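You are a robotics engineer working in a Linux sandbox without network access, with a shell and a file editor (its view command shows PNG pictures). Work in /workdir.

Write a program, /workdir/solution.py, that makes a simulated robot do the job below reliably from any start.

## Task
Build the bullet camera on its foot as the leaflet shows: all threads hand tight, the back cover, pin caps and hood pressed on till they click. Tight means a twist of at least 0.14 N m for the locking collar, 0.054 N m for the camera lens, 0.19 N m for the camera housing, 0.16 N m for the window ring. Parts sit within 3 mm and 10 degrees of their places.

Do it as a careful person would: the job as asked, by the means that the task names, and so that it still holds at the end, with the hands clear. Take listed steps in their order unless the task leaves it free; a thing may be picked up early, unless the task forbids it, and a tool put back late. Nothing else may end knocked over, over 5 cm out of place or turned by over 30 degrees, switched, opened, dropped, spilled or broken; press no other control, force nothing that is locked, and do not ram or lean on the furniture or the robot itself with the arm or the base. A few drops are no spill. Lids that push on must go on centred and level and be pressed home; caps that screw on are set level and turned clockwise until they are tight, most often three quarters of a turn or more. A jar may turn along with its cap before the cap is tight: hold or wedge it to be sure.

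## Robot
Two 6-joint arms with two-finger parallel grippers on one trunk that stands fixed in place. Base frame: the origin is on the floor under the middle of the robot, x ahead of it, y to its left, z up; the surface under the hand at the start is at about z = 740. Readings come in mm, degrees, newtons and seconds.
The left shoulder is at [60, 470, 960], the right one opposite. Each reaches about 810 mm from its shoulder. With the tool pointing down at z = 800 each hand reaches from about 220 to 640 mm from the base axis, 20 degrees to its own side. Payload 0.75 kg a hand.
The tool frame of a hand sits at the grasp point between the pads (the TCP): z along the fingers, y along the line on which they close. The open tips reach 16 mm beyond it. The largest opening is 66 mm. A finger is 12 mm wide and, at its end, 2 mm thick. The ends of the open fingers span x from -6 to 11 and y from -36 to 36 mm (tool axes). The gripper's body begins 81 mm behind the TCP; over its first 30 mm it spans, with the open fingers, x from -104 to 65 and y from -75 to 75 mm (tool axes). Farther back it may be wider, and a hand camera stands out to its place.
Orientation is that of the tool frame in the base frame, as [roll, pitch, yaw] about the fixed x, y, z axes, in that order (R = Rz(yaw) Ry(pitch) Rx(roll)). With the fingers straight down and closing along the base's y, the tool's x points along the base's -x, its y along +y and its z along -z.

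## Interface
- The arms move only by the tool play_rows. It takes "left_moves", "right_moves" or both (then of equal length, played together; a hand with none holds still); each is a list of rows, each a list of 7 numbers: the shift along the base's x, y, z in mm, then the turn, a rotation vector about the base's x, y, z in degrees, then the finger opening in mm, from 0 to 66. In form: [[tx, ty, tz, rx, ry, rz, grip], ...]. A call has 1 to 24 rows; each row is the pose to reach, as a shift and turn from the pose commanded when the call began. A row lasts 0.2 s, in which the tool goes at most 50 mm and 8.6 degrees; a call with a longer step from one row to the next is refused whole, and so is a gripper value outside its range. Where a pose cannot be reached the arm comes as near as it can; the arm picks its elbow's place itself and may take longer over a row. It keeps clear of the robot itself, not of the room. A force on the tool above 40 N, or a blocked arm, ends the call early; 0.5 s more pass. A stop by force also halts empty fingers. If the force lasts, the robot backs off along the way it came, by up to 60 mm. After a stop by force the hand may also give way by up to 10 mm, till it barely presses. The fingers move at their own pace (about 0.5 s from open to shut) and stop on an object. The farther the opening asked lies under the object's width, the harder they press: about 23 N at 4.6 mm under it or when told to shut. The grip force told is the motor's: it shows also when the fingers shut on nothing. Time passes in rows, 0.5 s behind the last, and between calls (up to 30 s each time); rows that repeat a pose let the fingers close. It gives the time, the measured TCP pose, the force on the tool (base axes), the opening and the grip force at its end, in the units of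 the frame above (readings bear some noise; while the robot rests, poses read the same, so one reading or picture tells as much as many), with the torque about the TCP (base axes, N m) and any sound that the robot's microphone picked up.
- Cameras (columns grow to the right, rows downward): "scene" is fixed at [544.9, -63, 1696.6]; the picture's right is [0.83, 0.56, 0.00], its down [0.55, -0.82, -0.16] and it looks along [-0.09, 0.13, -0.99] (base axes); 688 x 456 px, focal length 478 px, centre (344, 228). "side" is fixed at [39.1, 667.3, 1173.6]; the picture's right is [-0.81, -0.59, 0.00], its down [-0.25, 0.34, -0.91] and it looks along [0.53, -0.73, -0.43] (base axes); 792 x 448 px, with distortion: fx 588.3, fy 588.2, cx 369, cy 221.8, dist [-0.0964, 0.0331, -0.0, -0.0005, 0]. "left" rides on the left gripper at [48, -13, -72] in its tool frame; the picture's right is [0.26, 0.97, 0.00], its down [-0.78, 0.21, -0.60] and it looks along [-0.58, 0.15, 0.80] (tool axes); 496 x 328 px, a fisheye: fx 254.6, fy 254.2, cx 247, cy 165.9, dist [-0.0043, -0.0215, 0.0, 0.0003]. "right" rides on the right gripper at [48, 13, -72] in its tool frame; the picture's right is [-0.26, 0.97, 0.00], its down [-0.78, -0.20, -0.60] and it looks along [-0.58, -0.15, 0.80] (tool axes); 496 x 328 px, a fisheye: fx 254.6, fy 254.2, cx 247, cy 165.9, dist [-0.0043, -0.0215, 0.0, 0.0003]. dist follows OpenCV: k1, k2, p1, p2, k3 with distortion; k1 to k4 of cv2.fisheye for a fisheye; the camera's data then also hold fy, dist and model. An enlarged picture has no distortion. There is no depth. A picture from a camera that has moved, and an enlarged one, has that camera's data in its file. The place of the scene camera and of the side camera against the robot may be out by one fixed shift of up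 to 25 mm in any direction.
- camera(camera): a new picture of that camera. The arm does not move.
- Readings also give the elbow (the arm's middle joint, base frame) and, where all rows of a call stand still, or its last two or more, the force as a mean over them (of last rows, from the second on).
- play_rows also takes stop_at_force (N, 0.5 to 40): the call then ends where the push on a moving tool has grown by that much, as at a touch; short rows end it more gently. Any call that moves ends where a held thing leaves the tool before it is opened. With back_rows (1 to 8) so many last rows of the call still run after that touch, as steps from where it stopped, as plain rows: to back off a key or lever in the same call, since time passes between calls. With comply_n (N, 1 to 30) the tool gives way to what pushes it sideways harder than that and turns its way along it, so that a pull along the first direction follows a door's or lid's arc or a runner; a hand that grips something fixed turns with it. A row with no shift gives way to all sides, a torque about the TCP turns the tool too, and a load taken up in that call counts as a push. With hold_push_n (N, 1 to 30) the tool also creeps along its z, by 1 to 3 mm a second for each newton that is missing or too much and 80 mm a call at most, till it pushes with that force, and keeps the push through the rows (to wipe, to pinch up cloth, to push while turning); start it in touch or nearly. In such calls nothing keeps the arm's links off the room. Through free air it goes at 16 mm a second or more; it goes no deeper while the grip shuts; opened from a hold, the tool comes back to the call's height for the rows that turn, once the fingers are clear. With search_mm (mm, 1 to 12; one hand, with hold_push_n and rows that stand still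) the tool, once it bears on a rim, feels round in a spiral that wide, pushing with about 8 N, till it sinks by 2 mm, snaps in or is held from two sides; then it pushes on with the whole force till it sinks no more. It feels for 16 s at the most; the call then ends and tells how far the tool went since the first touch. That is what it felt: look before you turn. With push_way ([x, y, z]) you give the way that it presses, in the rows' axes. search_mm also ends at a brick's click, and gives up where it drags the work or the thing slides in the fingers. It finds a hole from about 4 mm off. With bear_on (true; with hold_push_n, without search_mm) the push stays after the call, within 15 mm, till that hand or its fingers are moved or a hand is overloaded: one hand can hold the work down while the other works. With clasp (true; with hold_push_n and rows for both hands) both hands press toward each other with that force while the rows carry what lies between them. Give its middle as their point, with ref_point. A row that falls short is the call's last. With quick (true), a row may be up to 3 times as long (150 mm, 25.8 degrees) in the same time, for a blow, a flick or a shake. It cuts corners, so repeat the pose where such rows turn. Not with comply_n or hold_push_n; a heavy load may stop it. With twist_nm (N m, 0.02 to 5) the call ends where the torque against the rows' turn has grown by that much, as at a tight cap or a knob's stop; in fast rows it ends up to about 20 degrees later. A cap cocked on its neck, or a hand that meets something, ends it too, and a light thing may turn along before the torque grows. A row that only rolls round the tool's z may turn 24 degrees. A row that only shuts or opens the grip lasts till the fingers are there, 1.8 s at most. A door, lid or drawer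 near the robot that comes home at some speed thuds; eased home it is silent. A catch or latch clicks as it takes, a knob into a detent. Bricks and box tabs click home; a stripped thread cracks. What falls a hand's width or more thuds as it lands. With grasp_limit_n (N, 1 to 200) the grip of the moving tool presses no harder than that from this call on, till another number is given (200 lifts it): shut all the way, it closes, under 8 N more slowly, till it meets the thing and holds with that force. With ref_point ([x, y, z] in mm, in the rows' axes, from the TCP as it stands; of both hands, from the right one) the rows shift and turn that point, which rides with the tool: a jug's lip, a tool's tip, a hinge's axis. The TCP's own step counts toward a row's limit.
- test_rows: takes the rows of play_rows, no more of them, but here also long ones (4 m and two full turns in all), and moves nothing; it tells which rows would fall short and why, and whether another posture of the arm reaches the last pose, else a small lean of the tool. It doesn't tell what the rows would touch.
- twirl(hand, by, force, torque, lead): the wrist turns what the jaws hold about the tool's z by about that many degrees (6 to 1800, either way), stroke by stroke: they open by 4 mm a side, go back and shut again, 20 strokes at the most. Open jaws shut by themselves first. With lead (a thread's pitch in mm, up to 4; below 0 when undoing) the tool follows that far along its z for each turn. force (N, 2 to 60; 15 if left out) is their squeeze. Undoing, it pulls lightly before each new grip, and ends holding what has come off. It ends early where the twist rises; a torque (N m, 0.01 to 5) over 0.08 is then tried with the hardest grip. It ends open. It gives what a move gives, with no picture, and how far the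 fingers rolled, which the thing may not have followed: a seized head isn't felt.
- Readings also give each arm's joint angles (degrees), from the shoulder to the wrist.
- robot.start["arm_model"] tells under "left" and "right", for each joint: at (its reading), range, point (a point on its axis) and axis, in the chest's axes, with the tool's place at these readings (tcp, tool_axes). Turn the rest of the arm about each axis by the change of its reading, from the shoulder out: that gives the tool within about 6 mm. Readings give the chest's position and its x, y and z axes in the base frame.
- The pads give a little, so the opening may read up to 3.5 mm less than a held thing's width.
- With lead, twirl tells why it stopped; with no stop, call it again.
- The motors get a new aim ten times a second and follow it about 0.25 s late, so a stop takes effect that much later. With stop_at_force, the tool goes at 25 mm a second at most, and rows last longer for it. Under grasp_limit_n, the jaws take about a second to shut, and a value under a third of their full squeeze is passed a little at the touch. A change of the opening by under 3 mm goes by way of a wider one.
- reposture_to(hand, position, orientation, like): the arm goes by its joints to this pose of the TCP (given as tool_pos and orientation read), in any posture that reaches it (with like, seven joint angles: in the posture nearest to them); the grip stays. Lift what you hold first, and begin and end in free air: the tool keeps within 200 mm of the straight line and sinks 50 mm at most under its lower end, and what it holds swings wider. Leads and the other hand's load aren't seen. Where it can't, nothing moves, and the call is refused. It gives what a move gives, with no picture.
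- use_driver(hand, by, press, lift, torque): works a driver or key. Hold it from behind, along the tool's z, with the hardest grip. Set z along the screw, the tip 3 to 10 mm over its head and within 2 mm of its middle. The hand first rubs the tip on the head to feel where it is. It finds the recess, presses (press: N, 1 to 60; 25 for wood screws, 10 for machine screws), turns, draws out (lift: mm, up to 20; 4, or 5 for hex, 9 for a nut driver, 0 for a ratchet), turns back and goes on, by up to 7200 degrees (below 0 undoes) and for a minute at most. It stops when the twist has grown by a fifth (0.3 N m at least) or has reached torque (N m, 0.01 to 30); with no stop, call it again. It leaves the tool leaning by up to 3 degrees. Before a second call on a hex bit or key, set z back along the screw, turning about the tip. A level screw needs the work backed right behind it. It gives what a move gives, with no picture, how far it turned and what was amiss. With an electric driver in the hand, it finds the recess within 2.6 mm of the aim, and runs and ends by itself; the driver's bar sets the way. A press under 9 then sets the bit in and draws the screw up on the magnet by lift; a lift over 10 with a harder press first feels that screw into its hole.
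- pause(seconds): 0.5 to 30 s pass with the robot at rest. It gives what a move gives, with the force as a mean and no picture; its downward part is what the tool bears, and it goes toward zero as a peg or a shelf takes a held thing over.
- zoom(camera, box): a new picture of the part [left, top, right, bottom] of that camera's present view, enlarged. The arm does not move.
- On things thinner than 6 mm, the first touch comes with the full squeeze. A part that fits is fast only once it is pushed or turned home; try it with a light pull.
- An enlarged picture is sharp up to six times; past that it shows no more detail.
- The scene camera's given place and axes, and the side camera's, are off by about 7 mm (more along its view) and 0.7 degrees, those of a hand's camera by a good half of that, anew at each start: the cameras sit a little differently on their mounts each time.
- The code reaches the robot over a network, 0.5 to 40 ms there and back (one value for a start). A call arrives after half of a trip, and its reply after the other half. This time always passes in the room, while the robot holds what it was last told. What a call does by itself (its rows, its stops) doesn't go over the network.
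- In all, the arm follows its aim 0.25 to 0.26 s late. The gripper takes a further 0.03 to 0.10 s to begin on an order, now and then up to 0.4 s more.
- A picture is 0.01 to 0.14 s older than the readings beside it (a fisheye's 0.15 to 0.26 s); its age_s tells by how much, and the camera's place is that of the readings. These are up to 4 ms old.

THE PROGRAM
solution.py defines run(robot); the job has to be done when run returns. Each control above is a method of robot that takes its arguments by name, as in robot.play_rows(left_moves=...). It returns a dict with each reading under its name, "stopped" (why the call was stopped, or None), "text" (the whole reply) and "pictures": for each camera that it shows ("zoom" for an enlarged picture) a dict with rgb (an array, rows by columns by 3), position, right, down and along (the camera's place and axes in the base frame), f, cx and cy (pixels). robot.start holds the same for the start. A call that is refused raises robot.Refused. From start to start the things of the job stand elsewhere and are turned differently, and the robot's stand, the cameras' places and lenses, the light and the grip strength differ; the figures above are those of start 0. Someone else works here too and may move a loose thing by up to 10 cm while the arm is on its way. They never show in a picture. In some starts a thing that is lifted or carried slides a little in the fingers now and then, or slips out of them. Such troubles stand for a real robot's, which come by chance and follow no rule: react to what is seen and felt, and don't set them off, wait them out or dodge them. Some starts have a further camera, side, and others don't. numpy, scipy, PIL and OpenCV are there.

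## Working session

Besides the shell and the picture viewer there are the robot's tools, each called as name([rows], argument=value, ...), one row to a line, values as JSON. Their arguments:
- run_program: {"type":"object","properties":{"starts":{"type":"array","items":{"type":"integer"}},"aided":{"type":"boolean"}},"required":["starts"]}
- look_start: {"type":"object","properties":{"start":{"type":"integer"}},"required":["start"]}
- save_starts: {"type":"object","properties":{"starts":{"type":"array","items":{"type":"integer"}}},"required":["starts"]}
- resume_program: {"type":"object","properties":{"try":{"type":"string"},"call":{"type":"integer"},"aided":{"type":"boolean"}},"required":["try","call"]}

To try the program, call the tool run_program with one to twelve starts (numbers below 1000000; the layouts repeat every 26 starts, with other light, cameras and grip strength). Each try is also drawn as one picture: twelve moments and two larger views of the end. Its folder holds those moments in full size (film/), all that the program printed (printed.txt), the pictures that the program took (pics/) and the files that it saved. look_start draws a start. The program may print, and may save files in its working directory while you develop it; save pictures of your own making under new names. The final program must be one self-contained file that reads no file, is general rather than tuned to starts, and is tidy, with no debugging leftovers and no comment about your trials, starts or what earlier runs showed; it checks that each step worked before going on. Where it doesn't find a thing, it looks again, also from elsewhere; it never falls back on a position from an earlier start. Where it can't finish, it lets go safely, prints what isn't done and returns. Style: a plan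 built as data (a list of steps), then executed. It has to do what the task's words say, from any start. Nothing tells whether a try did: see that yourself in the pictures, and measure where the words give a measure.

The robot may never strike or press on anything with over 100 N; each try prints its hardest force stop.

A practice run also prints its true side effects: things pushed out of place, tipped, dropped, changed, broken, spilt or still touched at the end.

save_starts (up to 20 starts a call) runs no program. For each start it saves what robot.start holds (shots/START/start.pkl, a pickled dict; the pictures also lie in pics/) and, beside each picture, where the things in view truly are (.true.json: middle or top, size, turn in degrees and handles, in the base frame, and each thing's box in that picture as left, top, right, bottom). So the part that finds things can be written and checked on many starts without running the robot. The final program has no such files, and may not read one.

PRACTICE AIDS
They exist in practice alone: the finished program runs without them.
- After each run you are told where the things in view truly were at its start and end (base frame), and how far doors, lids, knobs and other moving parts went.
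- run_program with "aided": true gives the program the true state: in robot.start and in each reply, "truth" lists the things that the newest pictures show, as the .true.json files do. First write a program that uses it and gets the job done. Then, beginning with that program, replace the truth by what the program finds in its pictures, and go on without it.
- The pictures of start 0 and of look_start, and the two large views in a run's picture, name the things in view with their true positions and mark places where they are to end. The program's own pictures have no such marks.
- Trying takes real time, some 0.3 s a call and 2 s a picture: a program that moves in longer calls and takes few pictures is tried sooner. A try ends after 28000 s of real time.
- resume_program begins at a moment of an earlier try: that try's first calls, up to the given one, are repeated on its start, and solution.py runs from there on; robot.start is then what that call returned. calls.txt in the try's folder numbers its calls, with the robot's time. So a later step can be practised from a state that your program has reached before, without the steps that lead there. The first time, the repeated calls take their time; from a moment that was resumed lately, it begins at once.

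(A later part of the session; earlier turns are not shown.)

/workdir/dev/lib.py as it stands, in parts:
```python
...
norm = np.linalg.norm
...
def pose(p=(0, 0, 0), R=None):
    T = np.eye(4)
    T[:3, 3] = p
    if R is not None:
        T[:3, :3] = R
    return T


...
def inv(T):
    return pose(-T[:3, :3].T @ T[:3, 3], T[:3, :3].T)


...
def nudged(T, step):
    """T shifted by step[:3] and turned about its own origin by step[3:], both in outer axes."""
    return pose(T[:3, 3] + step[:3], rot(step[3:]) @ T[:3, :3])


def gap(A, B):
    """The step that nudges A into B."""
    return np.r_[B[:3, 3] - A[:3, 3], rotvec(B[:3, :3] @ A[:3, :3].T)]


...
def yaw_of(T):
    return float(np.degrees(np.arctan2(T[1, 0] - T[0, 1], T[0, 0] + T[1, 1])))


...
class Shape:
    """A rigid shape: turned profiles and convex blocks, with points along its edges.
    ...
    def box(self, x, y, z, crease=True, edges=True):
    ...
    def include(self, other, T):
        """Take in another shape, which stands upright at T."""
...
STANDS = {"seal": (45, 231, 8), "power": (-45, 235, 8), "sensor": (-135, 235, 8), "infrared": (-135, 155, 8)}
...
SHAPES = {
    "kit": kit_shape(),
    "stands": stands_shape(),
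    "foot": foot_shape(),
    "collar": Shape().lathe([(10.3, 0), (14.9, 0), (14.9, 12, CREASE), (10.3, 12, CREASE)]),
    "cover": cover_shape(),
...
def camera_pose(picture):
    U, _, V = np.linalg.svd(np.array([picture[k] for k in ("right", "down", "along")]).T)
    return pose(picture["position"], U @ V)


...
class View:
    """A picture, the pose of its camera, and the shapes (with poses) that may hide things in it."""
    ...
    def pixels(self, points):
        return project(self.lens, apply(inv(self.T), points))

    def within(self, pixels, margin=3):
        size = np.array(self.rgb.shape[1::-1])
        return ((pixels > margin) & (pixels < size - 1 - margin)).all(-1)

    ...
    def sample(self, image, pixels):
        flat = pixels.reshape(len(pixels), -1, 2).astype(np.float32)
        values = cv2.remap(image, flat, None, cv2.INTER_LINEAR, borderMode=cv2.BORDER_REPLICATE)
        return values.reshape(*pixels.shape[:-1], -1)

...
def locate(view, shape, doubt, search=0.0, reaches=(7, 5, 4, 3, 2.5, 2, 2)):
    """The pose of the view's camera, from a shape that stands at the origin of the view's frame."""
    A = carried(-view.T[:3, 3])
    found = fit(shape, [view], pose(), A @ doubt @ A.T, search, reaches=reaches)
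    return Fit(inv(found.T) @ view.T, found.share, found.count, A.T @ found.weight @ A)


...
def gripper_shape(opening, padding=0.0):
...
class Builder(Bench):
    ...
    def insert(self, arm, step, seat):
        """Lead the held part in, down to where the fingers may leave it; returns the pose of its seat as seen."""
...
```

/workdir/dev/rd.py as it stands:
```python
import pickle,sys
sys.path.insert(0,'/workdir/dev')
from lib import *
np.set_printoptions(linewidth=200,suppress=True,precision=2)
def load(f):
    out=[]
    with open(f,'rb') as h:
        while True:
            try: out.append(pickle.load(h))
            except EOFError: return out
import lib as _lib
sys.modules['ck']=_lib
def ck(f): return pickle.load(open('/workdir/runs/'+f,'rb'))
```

run_program(starts=[26,27,29,30,32,33,34,36,37,38,39,40], aided=true)

```text
start 26: the program ran to its end; ended at 67 s after 76 calls; force stops 0; side effects: none; picture: runs/033_start26/film.png
truly, at the start (base frame, mm): sealing ring middle [575.0, 251.0, 760.0], turned -90.0 degrees; power board middle [485.0, 255.0, 763.0], turned -90.0 degrees; sensor board middle [395.0, 255.0, 763.0], turned -90.0 degrees; infrared board middle [395.0, 175.0, 762.0], turned -90.0 degrees; short spacer middle [321.0, 106.0, 755.0], turned 12.0 degrees; short spacer middle [349.0, 309.0, 755.0], turned -35.0 degrees; short spacer middle [572.0, 88.0, 755.0], turned -71.0 degrees; short spacer middle [587.0, 1.0, 755.0], turned -150.0 degrees; locking collar middle [457.0, 325.0, 754.0], turned -105.0 degrees; back cover middle [448.0, 90.0, 788.0], turned -46.0 degrees; camera lens middle [592.0, -82.0, 763.0], turned 124.0 degrees; pin cap middle [395.0, -297.0, 746.0], turned 66.0 degrees; pin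 cap middle [583.0, -24.0, 756.0], turned -91.0 degrees; camera housing middle [293.0, 36.0, 772.0], turned 152.0 degrees; window ring middle [497.0, -69.0, 758.0], turned -18.0 degrees; sun hood middle [569.0, -169.0, 773.0], turned 66.0 degrees
truly, at the end (base frame, mm): sealing ring middle [575.0, 251.0, 760.0], turned -90.0 degrees; power board middle [485.0, 255.0, 763.0], turned -90.0 degrees; sensor board middle [395.0, 255.0, 763.0], turned -90.0 degrees; infrared board middle [395.0, 175.0, 762.0], turned -90.0 degrees; short spacer middle [321.0, 106.0, 755.0], turned 12.0 degrees; short spacer middle [349.0, 309.0, 755.0], turned -35.0 degrees; short spacer middle [572.0, 88.0, 755.0], turned -71.0 degrees; short spacer middle [587.0, 1.0, 755.0], turned -150.0 degrees; locking collar middle [457.0, 325.0, 754.0], turned -105.0 degrees; back cover middle [448.0, 90.0, 788.0], turned -46.0 degrees; camera lens middle [592.0, -82.0, 763.0], turned 124.0 degrees; pin cap middle [395.0, -297.0, 746.0], turned 66.0 degrees; pin cap middle [583.0, -24.0, 756.0], turned -91.0 degrees; camera housing middle [293.0, 36.0, 772.0], turned 152.0 degrees; window ring middle [497.0, -69.0, 758.0], turned -18.0 degrees; sun hood middle [569.0, -169.0, 773.0], turned 66.0 degrees

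start 27: the program ran to its end; ended at 71 s after 78 calls; force stops 0; side effects: none; picture: runs/033_start27/film.png
truly, at the start (base frame, mm): sealing ring middle [575.0, 351.0, 760.0], turned -90.0 degrees; power board middle [485.0, 355.0, 763.0], turned -90.0 degrees; sensor board middle [395.0, 355.0, 763.0], turned -90.0 degrees; infrared board middle [395.0, 275.0, 762.0], turned -90.0 degrees; short spacer middle [345.0, 88.0, 755.0], turned 106.0 degrees; short spacer middle [523.0, 303.0, 755.0], turned 148.0 degrees; short spacer middle [339.0, 57.0, 755.0], turned -86.0 degrees; short spacer middle [305.0, 54.0, 745.0], turned -94.0 degrees; locking collar middle [580.0, 424.0, 754.0], turned -77.0 degrees; back cover middle [476.0, 25.0, 788.0], turned 92.0 degrees; camera lens middle [329.0, 20.0, 763.0], turned -37.0 degrees; pin cap middle [650.0, -144.0, 744.0], turned -95.0 degrees; pin cap middle [414.0, 146.0, 756.0], turned -96.0 degrees; camera housing middle [634.0, 95.0, 777.0], turned -98.0 degrees; window ring middle [370.0, -154.0, 758.0], turned 15.0 degrees; sun hood middle [609.0, -67.0, 773.0], turned -41.0 degrees
truly, at the end (base frame, mm): sealing ring middle [575.0, 351.0, 760.0], turned -90.0 degrees; power board middle [485.0, 355.0, 763.0], turned -90.0 degrees; sensor board middle [395.0, 355.0, 763.0], turned -90.0 degrees; infrared board middle [395.0, 275.0, 762.0], turned -90.0 degrees; short spacer middle [345.0, 88.0, 755.0], turned 106.0 degrees; short spacer middle [523.0, 303.0, 755.0], turned 148.0 degrees; short spacer middle [339.0, 57.0, 755.0], turned -86.0 degrees; short spacer middle [305.0, 54.0, 745.0], turned -94.0 degrees; locking collar middle [580.0, 424.0, 754.0], turned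 -77.0 degrees; back cover middle [476.0, 25.0, 788.0], turned 92.0 degrees; camera lens middle [329.0, 20.0, 763.0], turned -37.0 degrees; pin cap middle [650.0, -144.0, 744.0], turned -95.0 degrees; pin cap middle [414.0, 146.0, 756.0], turned -96.0 degrees; camera housing middle [634.0, 95.0, 777.0], turned -98.0 degrees; window ring middle [370.0, -154.0, 758.0], turned 15.0 degrees; sun hood middle [609.0, -67.0, 773.0], turned -41.0 degrees

start 29: the program ran to its end; ended at 70 s after 78 calls; force stops 0; side effects: none; picture: runs/033_start29/film.png
truly, at the start (base frame, mm): sealing ring middle [575.0, 251.0, 760.0], turned -90.0 degrees; power board middle [485.0, 255.0, 763.0], turned -90.0 degrees; sensor board middle [395.0, 255.0, 763.0], turned -90.0 degrees; infrared board middle [395.0, 175.0, 762.0], turned -90.0 degrees; short spacer middle [295.0, 153.0, 745.0], turned -26.0 degrees; short spacer middle [497.0, -133.0, 755.0], turned -38.0 degrees; short spacer middle [582.0, -42.0, 755.0], turned 41.0 degrees; short spacer middle [636.0, -177.0, 755.0], turned 92.0 degrees; locking collar middle [444.0, -142.0, 756.0], turned -36.0 degrees; back cover middle [565.0, 177.0, 788.0], turned -13.0 degrees; camera lens middle [533.0, -149.0, 763.0], turned 87.0 degrees; pin cap middle [610.0, -182.0, 756.0], turned 170.0 degrees; pin cap middle [538.0, -290.0, 744.0], turned 179.0 degrees; camera housing middle [598.0, -108.0, 777.0], turned -19.0 degrees; window ring middle [367.0, -233.0, 758.0], turned 95.0 degrees; sun hood middle [418.0, 50.0, 773.0], turned -137.0 degrees
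truly, at the end (base frame, mm): sealing ring middle [575.0, 251.0, 760.0], turned -90.0 degrees; power board middle [485.0, 255.0, 763.0], turned -90.0 degrees; sensor board middle [395.0, 255.0, 763.0], turned -90.0 degrees; infrared board middle [395.0, 175.0, 762.0], turned -90.0 degrees; short spacer middle [295.0, 153.0, 745.0], turned -26.0 degrees; short spacer middle [497.0, -133.0, 755.0], turned -38.0 degrees; short spacer middle [582.0, -42.0, 755.0], turned 41.0 degrees; short spacer middle [636.0, -177.0, 755.0], turned 92.0 degrees; locking collar middle [444.0, -142.0, 756.0], turned -36.0 degrees; back cover middle [565.0, 177.0, 788.0], turned -13.0 degrees; camera lens middle [533.0, -149.0, 763.0], turned 87.0 degrees; pin cap middle [610.0, -182.0, 756.0], turned 170.0 degrees; pin cap middle [538.0, -290.0, 744.0], turned 179.0 degrees; camera housing middle [598.0, -108.0, 777.0], turned -19.0 degrees; window ring middle [367.0, -233.0, 758.0], turned 95.0 degrees; sun hood middle [418.0, 50.0, 773.0], turned -137.0 degrees

start 30: the program ran to its end; ended at 70 s after 76 calls; force stops 0; side effects: none; picture: runs/033_start30/film.png
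truly, at the start (base frame, mm): sealing ring middle [575.0, 301.0, 760.0], turned -90.0 degrees; power board middle [485.0, 305.0, 763.0], turned -90.0 degrees; sensor board middle [395.0, 305.0, 763.0], turned -90.0 degrees; infrared board middle [395.0, 225.0, 762.0], turned -90.0 degrees; short spacer middle [294.0, 366.0, 745.0], turned -104.0 degrees; short spacer middle [418.0, -8.0, 755.0], turned 90.0 degrees; short spacer middle [326.0, -121.0, 755.0], turned 46.0 degrees; short spacer middle [582.0, 44.0, 755.0], turned 52.0 degrees; locking collar middle [503.0, 9.0, 756.0], turned 158.0 degrees; back cover middle [291.0, 187.0, 769.0], turned 56.0 degrees; camera lens middle [679.0, -187.0, 748.0], turned -17.0 degrees; pin cap middle [312.0, 260.0, 744.0], turned -81.0 degrees; pin cap middle [626.0, -222.0, 756.0], turned -178.0 degrees; camera housing middle [305.0, -32.0, 774.0], turned -165.0 degrees; window ring middle [491.0, -72.0, 758.0], turned -3.0 degrees; sun hood middle [535.0, -210.0, 773.0], turned -4.0 degrees
truly, at the end (base frame, mm): sealing ring middle [575.0, 301.0, 760.0], turned -90.0 degrees; power board middle [485.0, 305.0, 763.0], turned -90.0 degrees; sensor board middle [395.0, 305.0, 763.0], turned -90.0 degrees; infrared board middle [395.0, 225.0, 762.0], turned -90.0 degrees; short spacer middle [294.0, 366.0, 745.0], turned -104.0 degrees; short spacer middle [418.0, -8.0, 755.0], turned 90.0 degrees; short spacer middle [326.0, -121.0, 755.0], turned 46.0 degrees; short spacer middle [582.0, 44.0, 755.0], turned 52.0 degrees; locking collar middle [503.0, 9.0, 756.0], turned 158.0 degrees; back cover middle [291.0, 187.0, 769.0], turned 56.0 degrees; camera lens middle [679.0, -187.0, 748.0], turned -17.0 degrees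; pin cap middle [626.0, -222.0, 756.0], turned -178.0 degrees; camera housing middle [305.0, -32.0, 774.0], turned -165.0 degrees; window ring middle [491.0, -72.0, 758.0], turned -3.0 degrees; sun hood middle [535.0, -210.0, 773.0], turned -4.0 degrees; red t-shirt middle [420.0, -420.0, 773.0], its own corners (two of the hem, then the upper outer ends) [[403.0, -286.0, 758.0], [396.0, -405.0, 812.0], [543.0, -326.0, 746.0], [333.0, -334.0, 789.0]], the middle of its top edge [459.0, -546.0, 757.0], 14% lying open

start 32: the program ran to its end; ended at 69 s after 79 calls; force stops 0; side effects: none; picture: runs/033_start32/film.png
truly, at the start (base frame, mm): sealing ring middle [625.0, 201.0, 760.0], turned -90.0 degrees; power board middle [535.0, 205.0, 763.0], turned -90.0 degrees; sensor board middle [445.0, 205.0, 763.0], turned -90.0 degrees; infrared board middle [445.0, 125.0, 762.0], turned -90.0 degrees; short spacer middle [645.0, 262.0, 755.0], turned -156.0 degrees; short spacer middle [383.0, -284.0, 755.0], turned -85.0 degrees; short spacer middle [530.0, -337.0, 744.0], turned 148.0 degrees; short spacer middle [446.0, -164.0, 755.0], turned -80.0 degrees; locking collar middle [366.0, -187.0, 754.0], turned -105.0 degrees; back cover middle [364.0, 3.0, 778.0], turned 88.0 degrees; camera lens middle [659.0, -199.0, 763.0], turned 89.0 degrees; pin cap middle [520.0, -27.0, 756.0], turned -14.0 degrees; pin cap middle [468.0, 52.0, 756.0], turned -128.0 degrees; camera housing middle [444.0, -296.0, 777.0], turned 88.0 degrees; window ring middle [361.0, -92.0, 755.0], turned -173.0 degrees; sun hood middle [614.0, -288.0, 773.0], turned 91.0 degrees
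truly, at the end (base frame, mm): sealing ring middle [625.0, 201.0, 760.0], turned -90.0 degrees; power board middle [535.0, 205.0, 763.0], turned -90.0 degrees; sensor board middle [445.0, 205.0, 763.0], turned -90.0 degrees; infrared board middle [445.0, 125.0, 762.0], turned -90.0 degrees; short spacer middle [645.0, 262.0, 755.0], turned -156.0 degrees; short spacer middle [383.0, -284.0, 755.0], turned -85.0 degrees; short spacer middle [530.0, -337.0, 744.0], turned 148.0 degrees; short spacer middle [446.0, -164.0, 755.0], turned -80.0 degrees; locking collar middle [366.0, -187.0, 754.0], turned -105.0 degrees; back cover middle [364.0, 3.0, 778.0], turned 88.0 degrees; camera lens middle [659.0, -199.0, 763.0], turned 89.0 degrees; pin cap middle [520.0, -27.0, 756.0], turned -14.0 degrees; pin cap middle [468.0, 52.0, 756.0], turned -128.0 degrees; camera housing middle [444.0, -296.0, 777.0], turned 88.0 degrees; window ring middle [361.0, -92.0, 755.0], turned -173.0 degrees; sun hood middle [614.0, -288.0, 773.0], turned 91.0 degrees

start 33: the program ran to its end; ended at 70 s after 76 calls; force stops 0; side effects: none; picture: runs/033_start33/film.png
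truly, at the start (base frame, mm): sealing ring middle [575.0, 251.0, 760.0], turned -90.0 degrees; power board middle [485.0, 255.0, 763.0], turned -90.0 degrees; sensor board middle [395.0, 255.0, 763.0], turned -90.0 degrees; infrared board middle [395.0, 175.0, 762.0], turned -90.0 degrees; short spacer middle [400.0, -197.0, 755.0], turned 139.0 degrees; short spacer middle [475.0, 359.0, 745.0], turned 42.0 degrees; short spacer middle [287.0, 4.0, 745.0], turned 174.0 degrees; short spacer middle [348.0, 109.0, 755.0], turned 127.0 degrees; locking collar middle [340.0, 41.0, 756.0], turned -63.0 degrees; back cover middle [651.0, 286.0, 778.0], turned 82.0 degrees; camera lens middle [416.0, -94.0, 763.0], turned 21.0 degrees; pin cap middle [326.0, 198.0, 756.0], turned -113.0 degrees; pin cap middle [410.0, 90.0, 756.0], turned -9.0 degrees; camera housing middle [292.0, -111.0, 772.0], turned -149.0 degrees; window ring middle [486.0, -98.0, 758.0], turned 46.0 degrees; sun hood middle [633.0, -269.0, 770.0], turned 173.0 degrees
truly, at the end (base frame, mm): sealing ring middle [575.0, 251.0, 760.0], turned -90.0 degrees; power board middle [485.0, 255.0, 763.0], turned -90.0 degrees; sensor board middle [395.0, 255.0, 763.0], turned -90.0 degrees; infrared board middle [395.0, 175.0, 762.0], turned -90.0 degrees; short spacer middle [400.0, -197.0, 755.0], turned 139.0 degrees; short spacer middle [475.0, 359.0, 745.0], turned 42.0 degrees; short spacer middle [287.0, 4.0, 745.0], turned 174.0 degrees; short spacer middle [348.0, 109.0, 755.0], turned 127.0 degrees; locking collar middle [340.0, 41.0, 756.0], turned -63.0 degrees; back cover middle [651.0, 286.0, 778.0], turned 82.0 degrees; camera lens middle [416.0, -94.0, 763.0], turned 21.0 degrees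; pin cap middle [326.0, 198.0, 756.0], turned -113.0 degrees; pin cap middle [410.0, 90.0, 756.0], turned -9.0 degrees; camera housing middle [292.0, -111.0, 772.0], turned -149.0 degrees; window ring middle [486.0, -98.0, 758.0], turned 46.0 degrees; sun hood middle [633.0, -269.0, 770.0], turned 173.0 degrees

start 34: the program ran to its end; ended at 69 s after 76 calls; force stops 0; side effects: none; picture: runs/033_start34/film.png
truly, at the start (base frame, mm): sealing ring middle [575.0, 201.0, 760.0], turned -90.0 degrees; power board middle [485.0, 205.0, 763.0], turned -90.0 degrees; sensor board middle [395.0, 205.0, 763.0], turned -90.0 degrees; infrared board middle [395.0, 125.0, 762.0], turned -90.0 degrees; short spacer middle [515.0, -77.0, 755.0], turned 83.0 degrees; short spacer middle [576.0, -20.0, 755.0], turned -173.0 degrees; short spacer middle [458.0, 135.0, 755.0], turned -133.0 degrees; short spacer middle [288.0, 28.0, 745.0], turned -9.0 degrees; locking collar middle [468.0, -33.0, 756.0], turned 30.0 degrees; back cover middle [303.0, 80.0, 778.0], turned -105.0 degrees; camera lens middle [304.0, -170.0, 753.0], turned 168.0 degrees; pin cap middle [545.0, 70.0, 756.0], turned 64.0 degrees; pin cap middle [481.0, -298.0, 756.0], turned -52.0 degrees; camera housing middle [330.0, -101.0, 777.0], turned -116.0 degrees; window ring middle [312.0, -259.0, 756.0], turned 76.0 degrees; sun hood middle [601.0, -285.0, 773.0], turned -16.0 degrees
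truly, at the end (base frame, mm): sealing ring middle [575.0, 201.0, 760.0], turned -90.0 degrees; power board middle [485.0, 205.0, 763.0], turned -90.0 degrees; sensor board middle [395.0, 205.0, 763.0], turned -90.0 degrees; infrared board middle [395.0, 125.0, 762.0], turned -90.0 degrees; short spacer middle [515.0, -77.0, 755.0], turned 83.0 degrees; short spacer middle [576.0, -20.0, 755.0], turned -173.0 degrees; short spacer middle [458.0, 135.0, 755.0], turned -133.0 degrees; short spacer middle [288.0, 28.0, 745.0], turned -9.0 degrees; locking collar middle [468.0, -33.0, 756.0], turned 30.0 degrees; back cover middle [303.0, 80.0, 778.0], turned -105.0 degrees; camera lens middle [304.0, -170.0, 753.0], turned 168.0 degrees; pin cap middle [545.0, 70.0, 756.0], turned 64.0 degrees; pin cap middle [481.0, -298.0, 756.0], turned -52.0 degrees; camera housing middle [330.0, -101.0, 777.0], turned -116.0 degrees; window ring middle [312.0, -259.0, 756.0], turned 76.0 degrees; sun hood middle [601.0, -285.0, 773.0], turned -16.0 degrees

start 36: the program ran to its end; ended at 70 s after 82 calls; force stops 0; side effects: none; picture: runs/033_start36/film.png
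truly, at the start (base frame, mm): sealing ring middle [575.0, 251.0, 760.0], turned -90.0 degrees; power board middle [485.0, 255.0, 763.0], turned -90.0 degrees; sensor board middle [395.0, 255.0, 763.0], turned -90.0 degrees; infrared board middle [395.0, 175.0, 762.0], turned -90.0 degrees; short spacer middle [412.0, -189.0, 755.0], turned 82.0 degrees; short spacer middle [291.0, 278.0, 745.0], turned -32.0 degrees; short spacer middle [352.0, 139.0, 755.0], turned -94.0 degrees; short spacer middle [296.0, 102.0, 745.0], turned 93.0 degrees; locking collar middle [506.0, 316.0, 756.0], turned 74.0 degrees; back cover middle [620.0, 59.0, 788.0], turned -38.0 degrees; camera lens middle [516.0, -75.0, 763.0], turned 77.0 degrees; pin cap middle [309.0, -155.0, 744.0], turned 113.0 degrees; pin cap middle [303.0, -111.0, 746.0], turned -7.0 degrees; camera housing middle [619.0, -66.0, 777.0], turned 13.0 degrees; window ring middle [384.0, -254.0, 758.0], turned 66.0 degrees; sun hood middle [387.0, 43.0, 773.0], turned 177.0 degrees
truly, at the end (base frame, mm): sealing ring middle [575.0, 251.0, 760.0], turned -90.0 degrees; power board middle [485.0, 255.0, 763.0], turned -90.0 degrees; sensor board middle [395.0, 255.0, 763.0], turned -90.0 degrees; infrared board middle [395.0, 175.0, 762.0], turned -90.0 degrees; short spacer middle [412.0, -189.0, 755.0], turned 82.0 degrees; short spacer middle [291.0, 278.0, 745.0], turned -32.0 degrees; short spacer middle [352.0, 139.0, 755.0], turned -94.0 degrees; short spacer middle [296.0, 102.0, 745.0], turned 93.0 degrees; locking collar middle [506.0, 316.0, 756.0], turned 74.0 degrees; back cover middle [620.0, 59.0, 788.0], turned -38.0 degrees; camera lens middle [516.0, -75.0, 763.0], turned 77.0 degrees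; pin cap middle [309.0, -155.0, 744.0], turned 113.0 degrees; pin cap middle [303.0, -111.0, 746.0], turned -7.0 degrees; camera housing middle [619.0, -66.0, 777.0], turned 13.0 degrees; window ring middle [384.0, -254.0, 758.0], turned 66.0 degrees; sun hood middle [387.0, 43.0, 773.0], turned 177.0 degrees

start 37: the program ran to its end; ended at 70 s after 78 calls; force stops 0; side effects: none; picture: runs/033_start37/film.png
truly, at the start (base frame, mm): sealing ring middle [575.0, 151.0, 760.0], turned -90.0 degrees; power board middle [485.0, 155.0, 763.0], turned -90.0 degrees; sensor board middle [395.0, 155.0, 763.0], turned -90.0 degrees; infrared board middle [395.0, 75.0, 762.0], turned -90.0 degrees; short spacer middle [520.0, 26.0, 755.0], turned -108.0 degrees; short spacer middle [564.0, 98.0, 755.0], turned 128.0 degrees; short spacer middle [634.0, -111.0, 755.0], turned 87.0 degrees; short spacer middle [307.0, -277.0, 745.0], turned -30.0 degrees; locking collar middle [311.0, 136.0, 752.0], turned 140.0 degrees; back cover middle [329.0, -142.0, 788.0], turned -5.0 degrees; camera lens middle [461.0, -399.0, 753.0], turned 57.0 degrees; pin cap middle [296.0, 45.0, 746.0], turned -26.0 degrees; pin cap middle [375.0, -37.0, 756.0], turned 8.0 degrees; camera housing middle [522.0, -260.0, 777.0], turned 19.0 degrees; window ring middle [411.0, -108.0, 758.0], turned -47.0 degrees; sun hood middle [392.0, -328.0, 773.0], turned 166.0 degrees
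truly, at the end (base frame, mm): sealing ring middle [575.0, 151.0, 760.0], turned -90.0 degrees; power board middle [485.0, 155.0, 763.0], turned -90.0 degrees; sensor board middle [395.0, 155.0, 763.0], turned -90.0 degrees; infrared board middle [395.0, 75.0, 762.0], turned -90.0 degrees; short spacer middle [520.0, 26.0, 755.0], turned -108.0 degrees; short spacer middle [564.0, 98.0, 755.0], turned 128.0 degrees; short spacer middle [634.0, -111.0, 755.0], turned 87.0 degrees; short spacer middle [307.0, -277.0, 745.0], turned -30.0 degrees; locking collar middle [311.0, 136.0, 752.0], turned 140.0 degrees; back cover middle [329.0, -142.0, 788.0], turned -5.0 degrees; camera lens middle [461.0, -399.0, 753.0], turned 57.0 degrees; pin cap middle [296.0, 45.0, 746.0], turned -26.0 degrees; pin cap middle [375.0, -37.0, 756.0], turned 8.0 degrees; camera housing middle [522.0, -260.0, 777.0], turned 19.0 degrees; window ring middle [411.0, -108.0, 758.0], turned -47.0 degrees; sun hood middle [392.0, -328.0, 773.0], turned 166.0 degrees

start 38: the program ran to its end; ended at 70 s after 82 calls; force stops 0; side effects: none; picture: runs/033_start38/film.png
truly, at the start (base frame, mm): sealing ring middle [575.0, 351.0, 760.0], turned -90.0 degrees; power board middle [485.0, 355.0, 763.0], turned -90.0 degrees; sensor board middle [395.0, 355.0, 763.0], turned -90.0 degrees; infrared board middle [395.0, 275.0, 762.0], turned -90.0 degrees; short spacer middle [549.0, -60.0, 755.0], turned -144.0 degrees; short spacer middle [352.0, 248.0, 755.0], turned 50.0 degrees; short spacer middle [482.0, 52.0, 755.0], turned 20.0 degrees; short spacer middle [399.0, -120.0, 755.0], turned 110.0 degrees; locking collar middle [289.0, 279.0, 746.0],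 turned -146.0 degrees; back cover middle [576.0, 203.0, 788.0], turned -56.0 degrees; camera lens middle [435.0, -60.0, 763.0], turned -175.0 degrees; pin cap middle [391.0, -150.0, 756.0], turned -8.0 degrees; pin cap middle [627.0, -186.0, 746.0], turned 78.0 degrees; camera housing middle [461.0, -140.0, 777.0], turned 105.0 degrees; window ring middle [328.0, -64.0, 758.0], turned 152.0 degrees; sun hood middle [367.0, 96.0, 773.0], turned -154.0 degrees
truly, at the end (base frame, mm): sealing ring middle [575.0, 351.0, 760.0], turned -90.0 degrees; power board middle [485.0, 355.0, 763.0], turned -90.0 degrees; sensor board middle [395.0, 355.0, 763.0], turned -90.0 degrees; infrared board middle [395.0, 275.0, 762.0], turned -90.0 degrees; short spacer middle [549.0, -60.0, 755.0], turned -144.0 degrees; short spacer middle [352.0, 248.0, 755.0], turned 50.0 degrees; short spacer middle [482.0, 52.0, 755.0], turned 20.0 degrees; short spacer middle [399.0, -120.0, 755.0], turned 110.0 degrees; locking collar middle [289.0, 279.0, 746.0], turned -146.0 degrees; back cover middle [576.0, 203.0, 788.0], turned -56.0 degrees; camera lens middle [435.0, -60.0, 763.0], turned -175.0 degrees; pin cap middle [391.0, -150.0, 756.0], turned -8.0 degrees; pin cap middle [627.0, -186.0, 746.0], turned 78.0 degrees; camera housing middle [461.0, -140.0, 777.0], turned 105.0 degrees; window ring middle [328.0, -64.0, 758.0], turned 152.0 degrees; sun hood middle [367.0, 96.0, 773.0], turned -154.0 degrees

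start 39: the program ran to its end; ended at 69 s after 76 calls; force stops 0; side effects: none; picture: runs/033_start39/film.png
truly, at the start (base frame, mm): sealing ring middle [575.0, 351.0, 760.0], turned -90.0 degrees; power board middle [485.0, 355.0, 763.0], turned -90.0 degrees; sensor board middle [395.0, 355.0, 763.0], turned -90.0 degrees; infrared board middle [395.0, 275.0, 762.0], turned -90.0 degrees; short spacer middle [593.0, -48.0, 755.0], turned 172.0 degrees; short spacer middle [464.0, -87.0, 755.0], turned -86.0 degrees; short spacer middle [296.0, 81.0, 745.0], turned -68.0 degrees; short spacer middle [329.0, -122.0, 755.0], turned -71.0 degrees; locking collar middle [501.0, -121.0, 756.0], turned -12.0 degrees; back cover middle [509.0, 4.0, 788.0], turned 24.0 degrees; camera lens middle [446.0, 300.0, 763.0], turned -43.0 degrees; pin cap middle [508.0, -195.0, 746.0], turned -39.0 degrees; pin cap middle [493.0, -169.0, 756.0], turned 7.0 degrees; camera housing middle [433.0, -171.0, 777.0], turned -90.0 degrees; window ring middle [310.0, 140.0, 755.0], turned 83.0 degrees; sun hood middle [355.0, -45.0, 773.0], turned 117.0 degrees
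truly, at the end (base frame, mm): sealing ring middle [575.0, 351.0, 760.0], turned -90.0 degrees; power board middle [485.0, 355.0, 763.0], turned -90.0 degrees; sensor board middle [395.0, 355.0, 763.0], turned -90.0 degrees; infrared board middle [395.0, 275.0, 762.0], turned -90.0 degrees; short spacer middle [593.0, -48.0, 755.0], turned 172.0 degrees; short spacer middle [464.0, -87.0, 755.0], turned -86.0 degrees; short spacer middle [296.0, 81.0, 745.0], turned -68.0 degrees; short spacer middle [329.0, -122.0, 755.0], turned -71.0 degrees; locking collar middle [501.0, -121.0, 756.0], turned -12.0 degrees; back cover middle [509.0, 4.0, 788.0], turned 24.0 degrees; camera lens middle [446.0, 300.0, 763.0], turned -43.0 degrees; pin cap middle [508.0, -195.0, 746.0], turned -39.0 degrees; pin cap middle [493.0, -169.0, 756.0], turned 7.0 degrees; camera housing middle [433.0, -171.0, 777.0], turned -90.0 degrees; window ring middle [310.0, 140.0, 755.0], turned 83.0 degrees; sun hood middle [355.0, -45.0, 773.0], turned 117.0 degrees

start 40: the program ran to its end; ended at 70 s after 76 calls; force stops 0; side effects: none; picture: runs/033_start40/film.png
truly, at the start (base frame, mm): sealing ring middle [575.0, 251.0, 760.0], turned -90.0 degrees; power board middle [485.0, 255.0, 763.0], turned -90.0 degrees; sensor board middle [395.0, 255.0, 763.0], turned -90.0 degrees; infrared board middle [395.0, 175.0, 762.0], turned -90.0 degrees; short spacer middle [343.0, 29.0, 755.0], turned -166.0 degrees; short spacer middle [356.0, 88.0, 755.0], turned -54.0 degrees; short spacer middle [609.0, 73.0, 755.0], turned 120.0 degrees; short spacer middle [632.0, -214.0, 755.0], turned -105.0 degrees; locking collar middle [472.0, -170.0, 756.0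], turned 55.0 degrees; back cover middle [295.0, 143.0, 778.0], turned -154.0 degrees; camera lens middle [324.0, -103.0, 763.0], turned -50.0 degrees; pin cap middle [599.0, 157.0, 756.0], turned -123.0 degrees; pin cap middle [394.0, 73.0, 756.0], turned 152.0 degrees; camera housing middle [306.0, -197.0, 774.0], turned -17.0 degrees; window ring middle [564.0, -138.0, 758.0], turned -101.0 degrees; sun hood middle [478.0, -253.0, 773.0], turned 116.0 degrees
truly, at the end (base frame, mm): sealing ring middle [575.0, 251.0, 760.0], turned -90.0 degrees; power board middle [485.0, 255.0, 763.0], turned -90.0 degrees; sensor board middle [395.0, 255.0, 763.0], turned -90.0 degrees; infrared board middle [395.0, 175.0, 762.0], turned -90.0 degrees; short spacer middle [343.0, 29.0, 755.0], turned -166.0 degrees; short spacer middle [356.0, 88.0, 755.0], turned -54.0 degrees; short spacer middle [609.0, 73.0, 755.0], turned 120.0 degrees; short spacer middle [632.0, -214.0, 755.0], turned -105.0 degrees; locking collar middle [472.0, -170.0, 756.0], turned 55.0 degrees; back cover middle [295.0, 143.0, 778.0], turned -154.0 degrees; camera lens middle [324.0, -103.0, 763.0], turned -50.0 degrees; pin cap middle [599.0, 157.0, 756.0], turned -123.0 degrees; pin cap middle [394.0, 73.0, 756.0], turned 152.0 degrees; camera housing middle [306.0, -197.0, 774.0], turned -17.0 degrees; window ring middle [564.0, -138.0, 758.0], turned -101.0 degrees; sun hood middle [478.0, -253.0, 773.0], turned 116.0 degrees
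```

```bash
cd /workdir; for d in runs/033_*; do echo $d $(grep kit $d/log.txt) $(grep -E '^(sight|fingers)' $d/log.txt | awk '{printf "%s ", ($1=="fingers")?"f"$2:$3}'); grep -A3 Traceback $d/log.txt; done; sed 's/  */ /g' runs/033_start37/log.txt | cut -c1-170
```

```text
runs/033_start26 kit [ 0. 10. 0.] 2.0 f1.0 0.78 f0.98 0.82 0.78 0.82 0.79 0.89 0.89 f1.0 0.92 f0.99 0.84 0.91 0.96 0.84 0.82 0.86
runs/033_start27 kit [ 0. -5. 0.] 0.0 f0.99 0.79 f0.99 0.8 0.8 0.8 0.8 0.86 0.77 f0.92 0.81 f0.95 0.81 0.88 0.77 0.79 0.7 0.71
runs/033_start29 kit [0. 0. 0.] 0.0 f0.99 0.82 f0.97 0.83 0.79 0.81 0.83 0.85 0.81 f0.99 0.92 f1.0 0.8 0.96 0.97 0.86 0.72 0.87
runs/033_start30 kit [10. 10. 0.] 0.0 f0.99 0.78 f0.99 0.83 0.81 0.81 0.83 0.91 0.79 f1.0 0.78 f1.0 0.82 0.74 0.89 0.86 0.81 0.83
runs/033_start32 kit [10. -5. 0.] 0.0 f1.0 0.82 f1.0 0.85 0.82 0.8 0.84 0.89 0.86 f1.0 0.85 f1.0 0.79 0.83 0.97 0.82 0.77 0.75
runs/033_start33 kit [5. 0. 0.] 0.0 f0.99 0.78 f0.97 0.79 0.78 0.8 0.78 0.85 0.88 f0.99 0.9 f0.98 0.83 0.84 0.85 0.87 0.81 0.88
runs/033_start34 kit [-5. 5. 0.] 2.0 f0.97 0.73 f1.0 0.78 0.77 0.79 0.77 0.88 0.87 f1.0 0.87 f1.0 0.82 0.8 0.87 0.86 0.78 0.9
runs/033_start36 kit [10. 10. 0.] -2.0 f0.99 0.66 f0.99 0.8 0.79 0.79 0.78 0.87 0.85 f0.99 0.86 f0.96 0.77 0.92 0.94 0.8 0.74 0.8
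runs/033_start37 kit [10. 5. 0.] 4.0 f0.99 0.85 f1.0 0.86 0.85 0.8 0.86 0.92 0.84 f0.97 0.84 f0.97 0.75 0.9 0.95 0.78 0.73 0.88
runs/033_start38 kit [5. 0. 0.] 2.0 f0.98 0.8 f0.99 0.84 0.82 0.83 0.8 0.9 0.82 f0.98 0.89 f1.0 0.79 0.92 0.96 0.82 0.77 0.76
runs/033_start39 kit [ 0. 10. 0.] 0.0 f0.89 0.79 f0.92 0.85 0.77 0.78 0.83 0.9 0.81 f0.9 0.85 f0.92 0.82 0.76 0.94 0.82 0.72 0.71
runs/033_start40 kit [ 0. -5. 0.] 0.0 f0.97 0.83 f0.99 0.85 0.83 0.79 0.86 0.91 0.86 f1.0 0.91 f0.98 0.83 0.83 0.89 0.84 0.84 0.85
kit [10. 5. 0.] 4.0
fingers 0.99 [-3.43 1.89 1.14 -0.1 -0.03 -0.1 ]
sight left 0.85 1433 [ 1.28 -13.86 -2.26 0.37 -1.33 1.61]
fingers 1.0 [-3.45 1.88 1.05 -0.09 0.02 -0.11]
sight left 0.86 1226 [-2.17 4.19 -0.88 0.08 -0.27 0.06]
sight left 0.85 1039 [-1.47 -0.3 0.81 0.03 0.09 0.03]
sight left 0.8 620 [ 0.13 0.08 0.55 0.01 -0.05 0.07]
sight left 0.86 1178 [-0.4 -0.24 0.13 -0.1 -0.09 0.07]
sight left 0.92 912 [-0.82 -0.67 -0.35 0.07 -0.26 0.01]
sight left 0.84 201 [-0.68 0.08 0.83 0.02 -0.2 -0. ]
errors [ -0.49 0.07 0.12 -1.48 -0.74 -1.79 0. -0.01 -0.03 -0.03 -0.23 -0. -32.05 -28.63 0.87 0.27 0.02 3.06 -3.49 1.87 1.03 -0.1 0.05 -0.11]
fingers 0.97 [-1.9 -6.33 3.67 0.53 0.07 0.47]
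sight right 0.84 589 [14.32 -8.78 4.02 5.07 2.65 -1.42]
fingers 0.97 [-1.97 -6.35 3.58 0.51 0.15 0.48]
sight right 0.75 968 [ 0.37 0.99 -0.27 0.26 -0.28 0.13]
sight right 0.9 193 [ 4.03 -2.15 1.74 0.43 -0.17 0.27]
sight right 0.95 142 [ 0.71 -0. 0.39 0.19 -0.04 -0.05]
sight right 0.78 901 [ 0.87 -0.14 -0.89 -0.02 -0.13 -0.05]
sight right 0.73 1155 [-0.24 -0.69 0.32 -0.02 -0.12 -0.06]
sight right 0.88 668 [-0.55 -0.08 0.08 0.04 -0.13 -0.12]
errors [ 0.26 0.26 -0.12 6.5 -1.17 0.76 0. -0.01 -0.01 -0.03 -0.09 -0. 29.3 -33.62 -1.09 -0.12 -0.59 1.61 -1.99 -6.31 3.58 0.53 0.16 0.49]
CHECKPOINT end call 78 t 69.8
```

```bash
cd /workdir; cat > dev/sv.py <<'E'
import sys,glob; sys.path.insert(0,"/workdir/dev")
from rd import *
NAME={'sealing ring':'seal','power board':'power','sensor board':'sensor','infrared board':'infrared','short spacer':'spacer','locking collar':'collar','back cover':'cover','camera lens':'lens','pin cap':'cap','camera housing':'housing','window ring':'window','sun hood':'hood'}
W=Shape().include(SHAPES['kit'],pose()).include(SHAPES['foot'],pose())
for n,at in STANDS.items(): W.include(SHAPES[n],pose(at))
STARTS=sorted(int(f.split('start')[1].split('/')[0]) for f in glob.glob('/workdir/runs/*/survey.pkl'))
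def survey(s,verbose=False):
    OUT,K,Kt,bases=pickle.load(open(glob.glob(f'/workdir/runs/*_start{s}/survey.pkl')[-1],'rb')); vs=[]; tr=[]
    for name,lens,T,q,w,scr,truth in OUT:
        for t in truth or []:
            c=np.array(t['centre'])-Kt
            if t['name'] in NAME and not any(k==NAME[t['name']] and norm(c-cc)<3 for k,cc,_,_ in tr): tr.append((NAME[t['name']],c,t['tilt'],t['yaw']+90))
        if name=='first': continue
        v=View(dict(lens,rgb=cv2.imdecode(lens['rgb'],1)),T,[(gripper_shape(round(w),0.8),S) for S in scr]); v.name=name; vs.append(v)
        if name=='scene':
            B=min(bases,key=lambda b:0); 
            K2=nudged(bases[0][1]@inv(bases[0][0]),0.5*gap(bases[0][1]@inv(bases[0][0]),bases[1][1]@inv(bases[1][0])))
            v.T=inv(K2)@camera_pose(lens); T0=v.T
            f=locate(v,W,np.diag([15,15,15,1,1,1])**2,60,(8,6,5,4,3,2.5,2,2)); v.T=f.T; fix=f.T@inv(camera_pose(lens))
            if verbose: print(s,'K2',(K2[:3,3]-Kt).round(),round(yaw_of(K2),1),'scene',round(f.share,2),f.count,gap(T0,f.T))
        if name=='scenezoom': v.T=fix@camera_pose(lens)
    return vs,tr
def warp(v,z=0,step=1.5,box=(-340,330,-560,560)):
    ys,xs=np.meshgrid(np.arange(box[3],box[2],-step),np.arange(box[1],box[0],-step))
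    P=np.dstack([xs,ys,0*xs+z]); u=v.pixels(P); im=v.sample(v.rgb,u); im[~v.within(u)]=0
    return im
E
python - <<'E'
import sys; sys.path.insert(0,"/workdir/dev")
from sv import *
ims=[]
for s in STARTS:
    vs,tr=survey(s,True); ims.append(warp([v for v in vs if v.name=='scene'][0],-5,2.2))
cv2.imwrite('/tmp/a.png',np.vstack([np.hstack(ims[i:i+3]) for i in range(0,12,3)])[...,::-1])
E
```

```text
26 K2 [7. 3. 0.] 0.4 scene 0.82 1979 [  6.51  -1.62 -13.03  -0.32  -0.12   0.84]
27 K2 [-2.  5. -2.] 0.5 scene 0.83 1862 [-2.67  5.24 -3.84 -0.2  -0.16  0.99]
29 K2 [ 1. -3.  2.] -0.3 scene 0.81 1978 [-0.49  2.57 -9.43  0.22 -0.09 -0.51]
30 K2 [-3. -4.  2.] -0.5 scene 0.8 1806 [ -2.37  -4.89 -11.64  -0.25   0.47  -0.44]
32 K2 [-4.  4. -2.] 0.3 scene 0.56 1828 [  6.08   6.64 -16.38   0.23   0.2    0.24]
33 K2 [ 8. -4.  1.] -0.4 scene 0.84 1924 [-0.63 -3.92 -1.23 -0.27 -0.13 -0.79]
34 K2 [ 3. 10.  2.] 1.0 scene 0.83 1961 [ 6.24 -0.18 -5.28 -0.17 -0.41  0.59]
36 K2 [ 1. -8.  1.] -0.9 scene 0.82 1899 [  2.77 -10.04 -13.12   0.29   0.46  -0.69]
37 K2 [-0. 16. -1.] 1.7 scene 0.83 1979 [  3.74  13.53 -10.23  -0.1    0.43   1.45]
38 K2 [-2.  6.  1.] 0.5 scene 0.86 1967 [  1.81  11.   -16.28  -0.07   0.41   0.54]
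39 K2 [ 13.   3. -12.] 0.3 scene 0.7 1893 [ 13.25  -5.52 -27.67  -0.57  -0.24   0.04]
40 K2 [-1. -2.  3.] -0.2 scene 0.84 1890 [-6.51  5.37 11.04 -0.03 -0.04  0.18]
```

View /tmp/a.png

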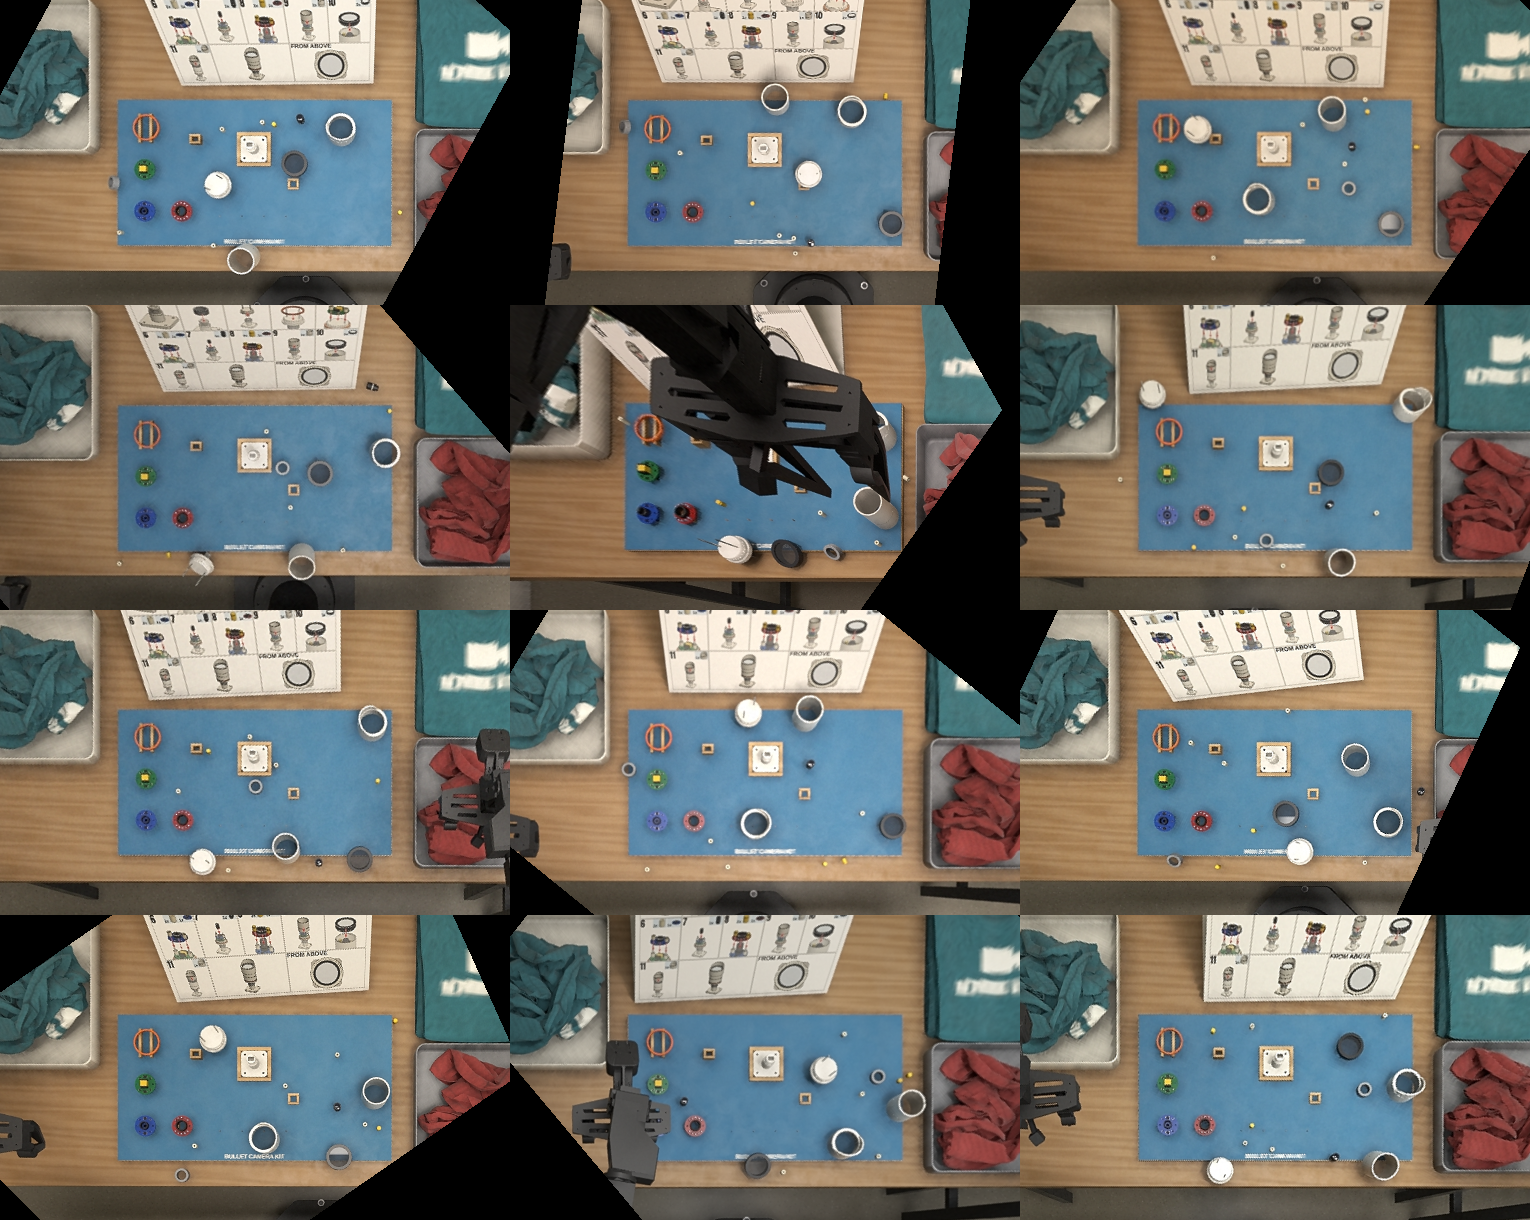

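```bash
cd /workdir; python - <<'E'
import sys; sys.path.insert(0,"/workdir/dev")
from sv import *
vs,tr=survey(30)
f=[v.rgb for v in vs if v.name in('left','right')]; z=[cv2.resize(v.rgb,(328,328),interpolation=cv2.INTER_AREA) for v in vs if v.name in('leftzoom','rightzoom')]
f+= [0*f[0]]*2
A=np.vstack([np.hstack(f[i:i+4]) for i in range(0,16,4)]); B=np.vstack([np.hstack(z[i:i+6]) for i in (0,6)]); B=np.hstack([B,np.zeros((656,16,3),np.uint8)])
cv2.imwrite('/tmp/a.png',np.vstack([A,B])[...,::-1])
E
```

```text
(no output)
```

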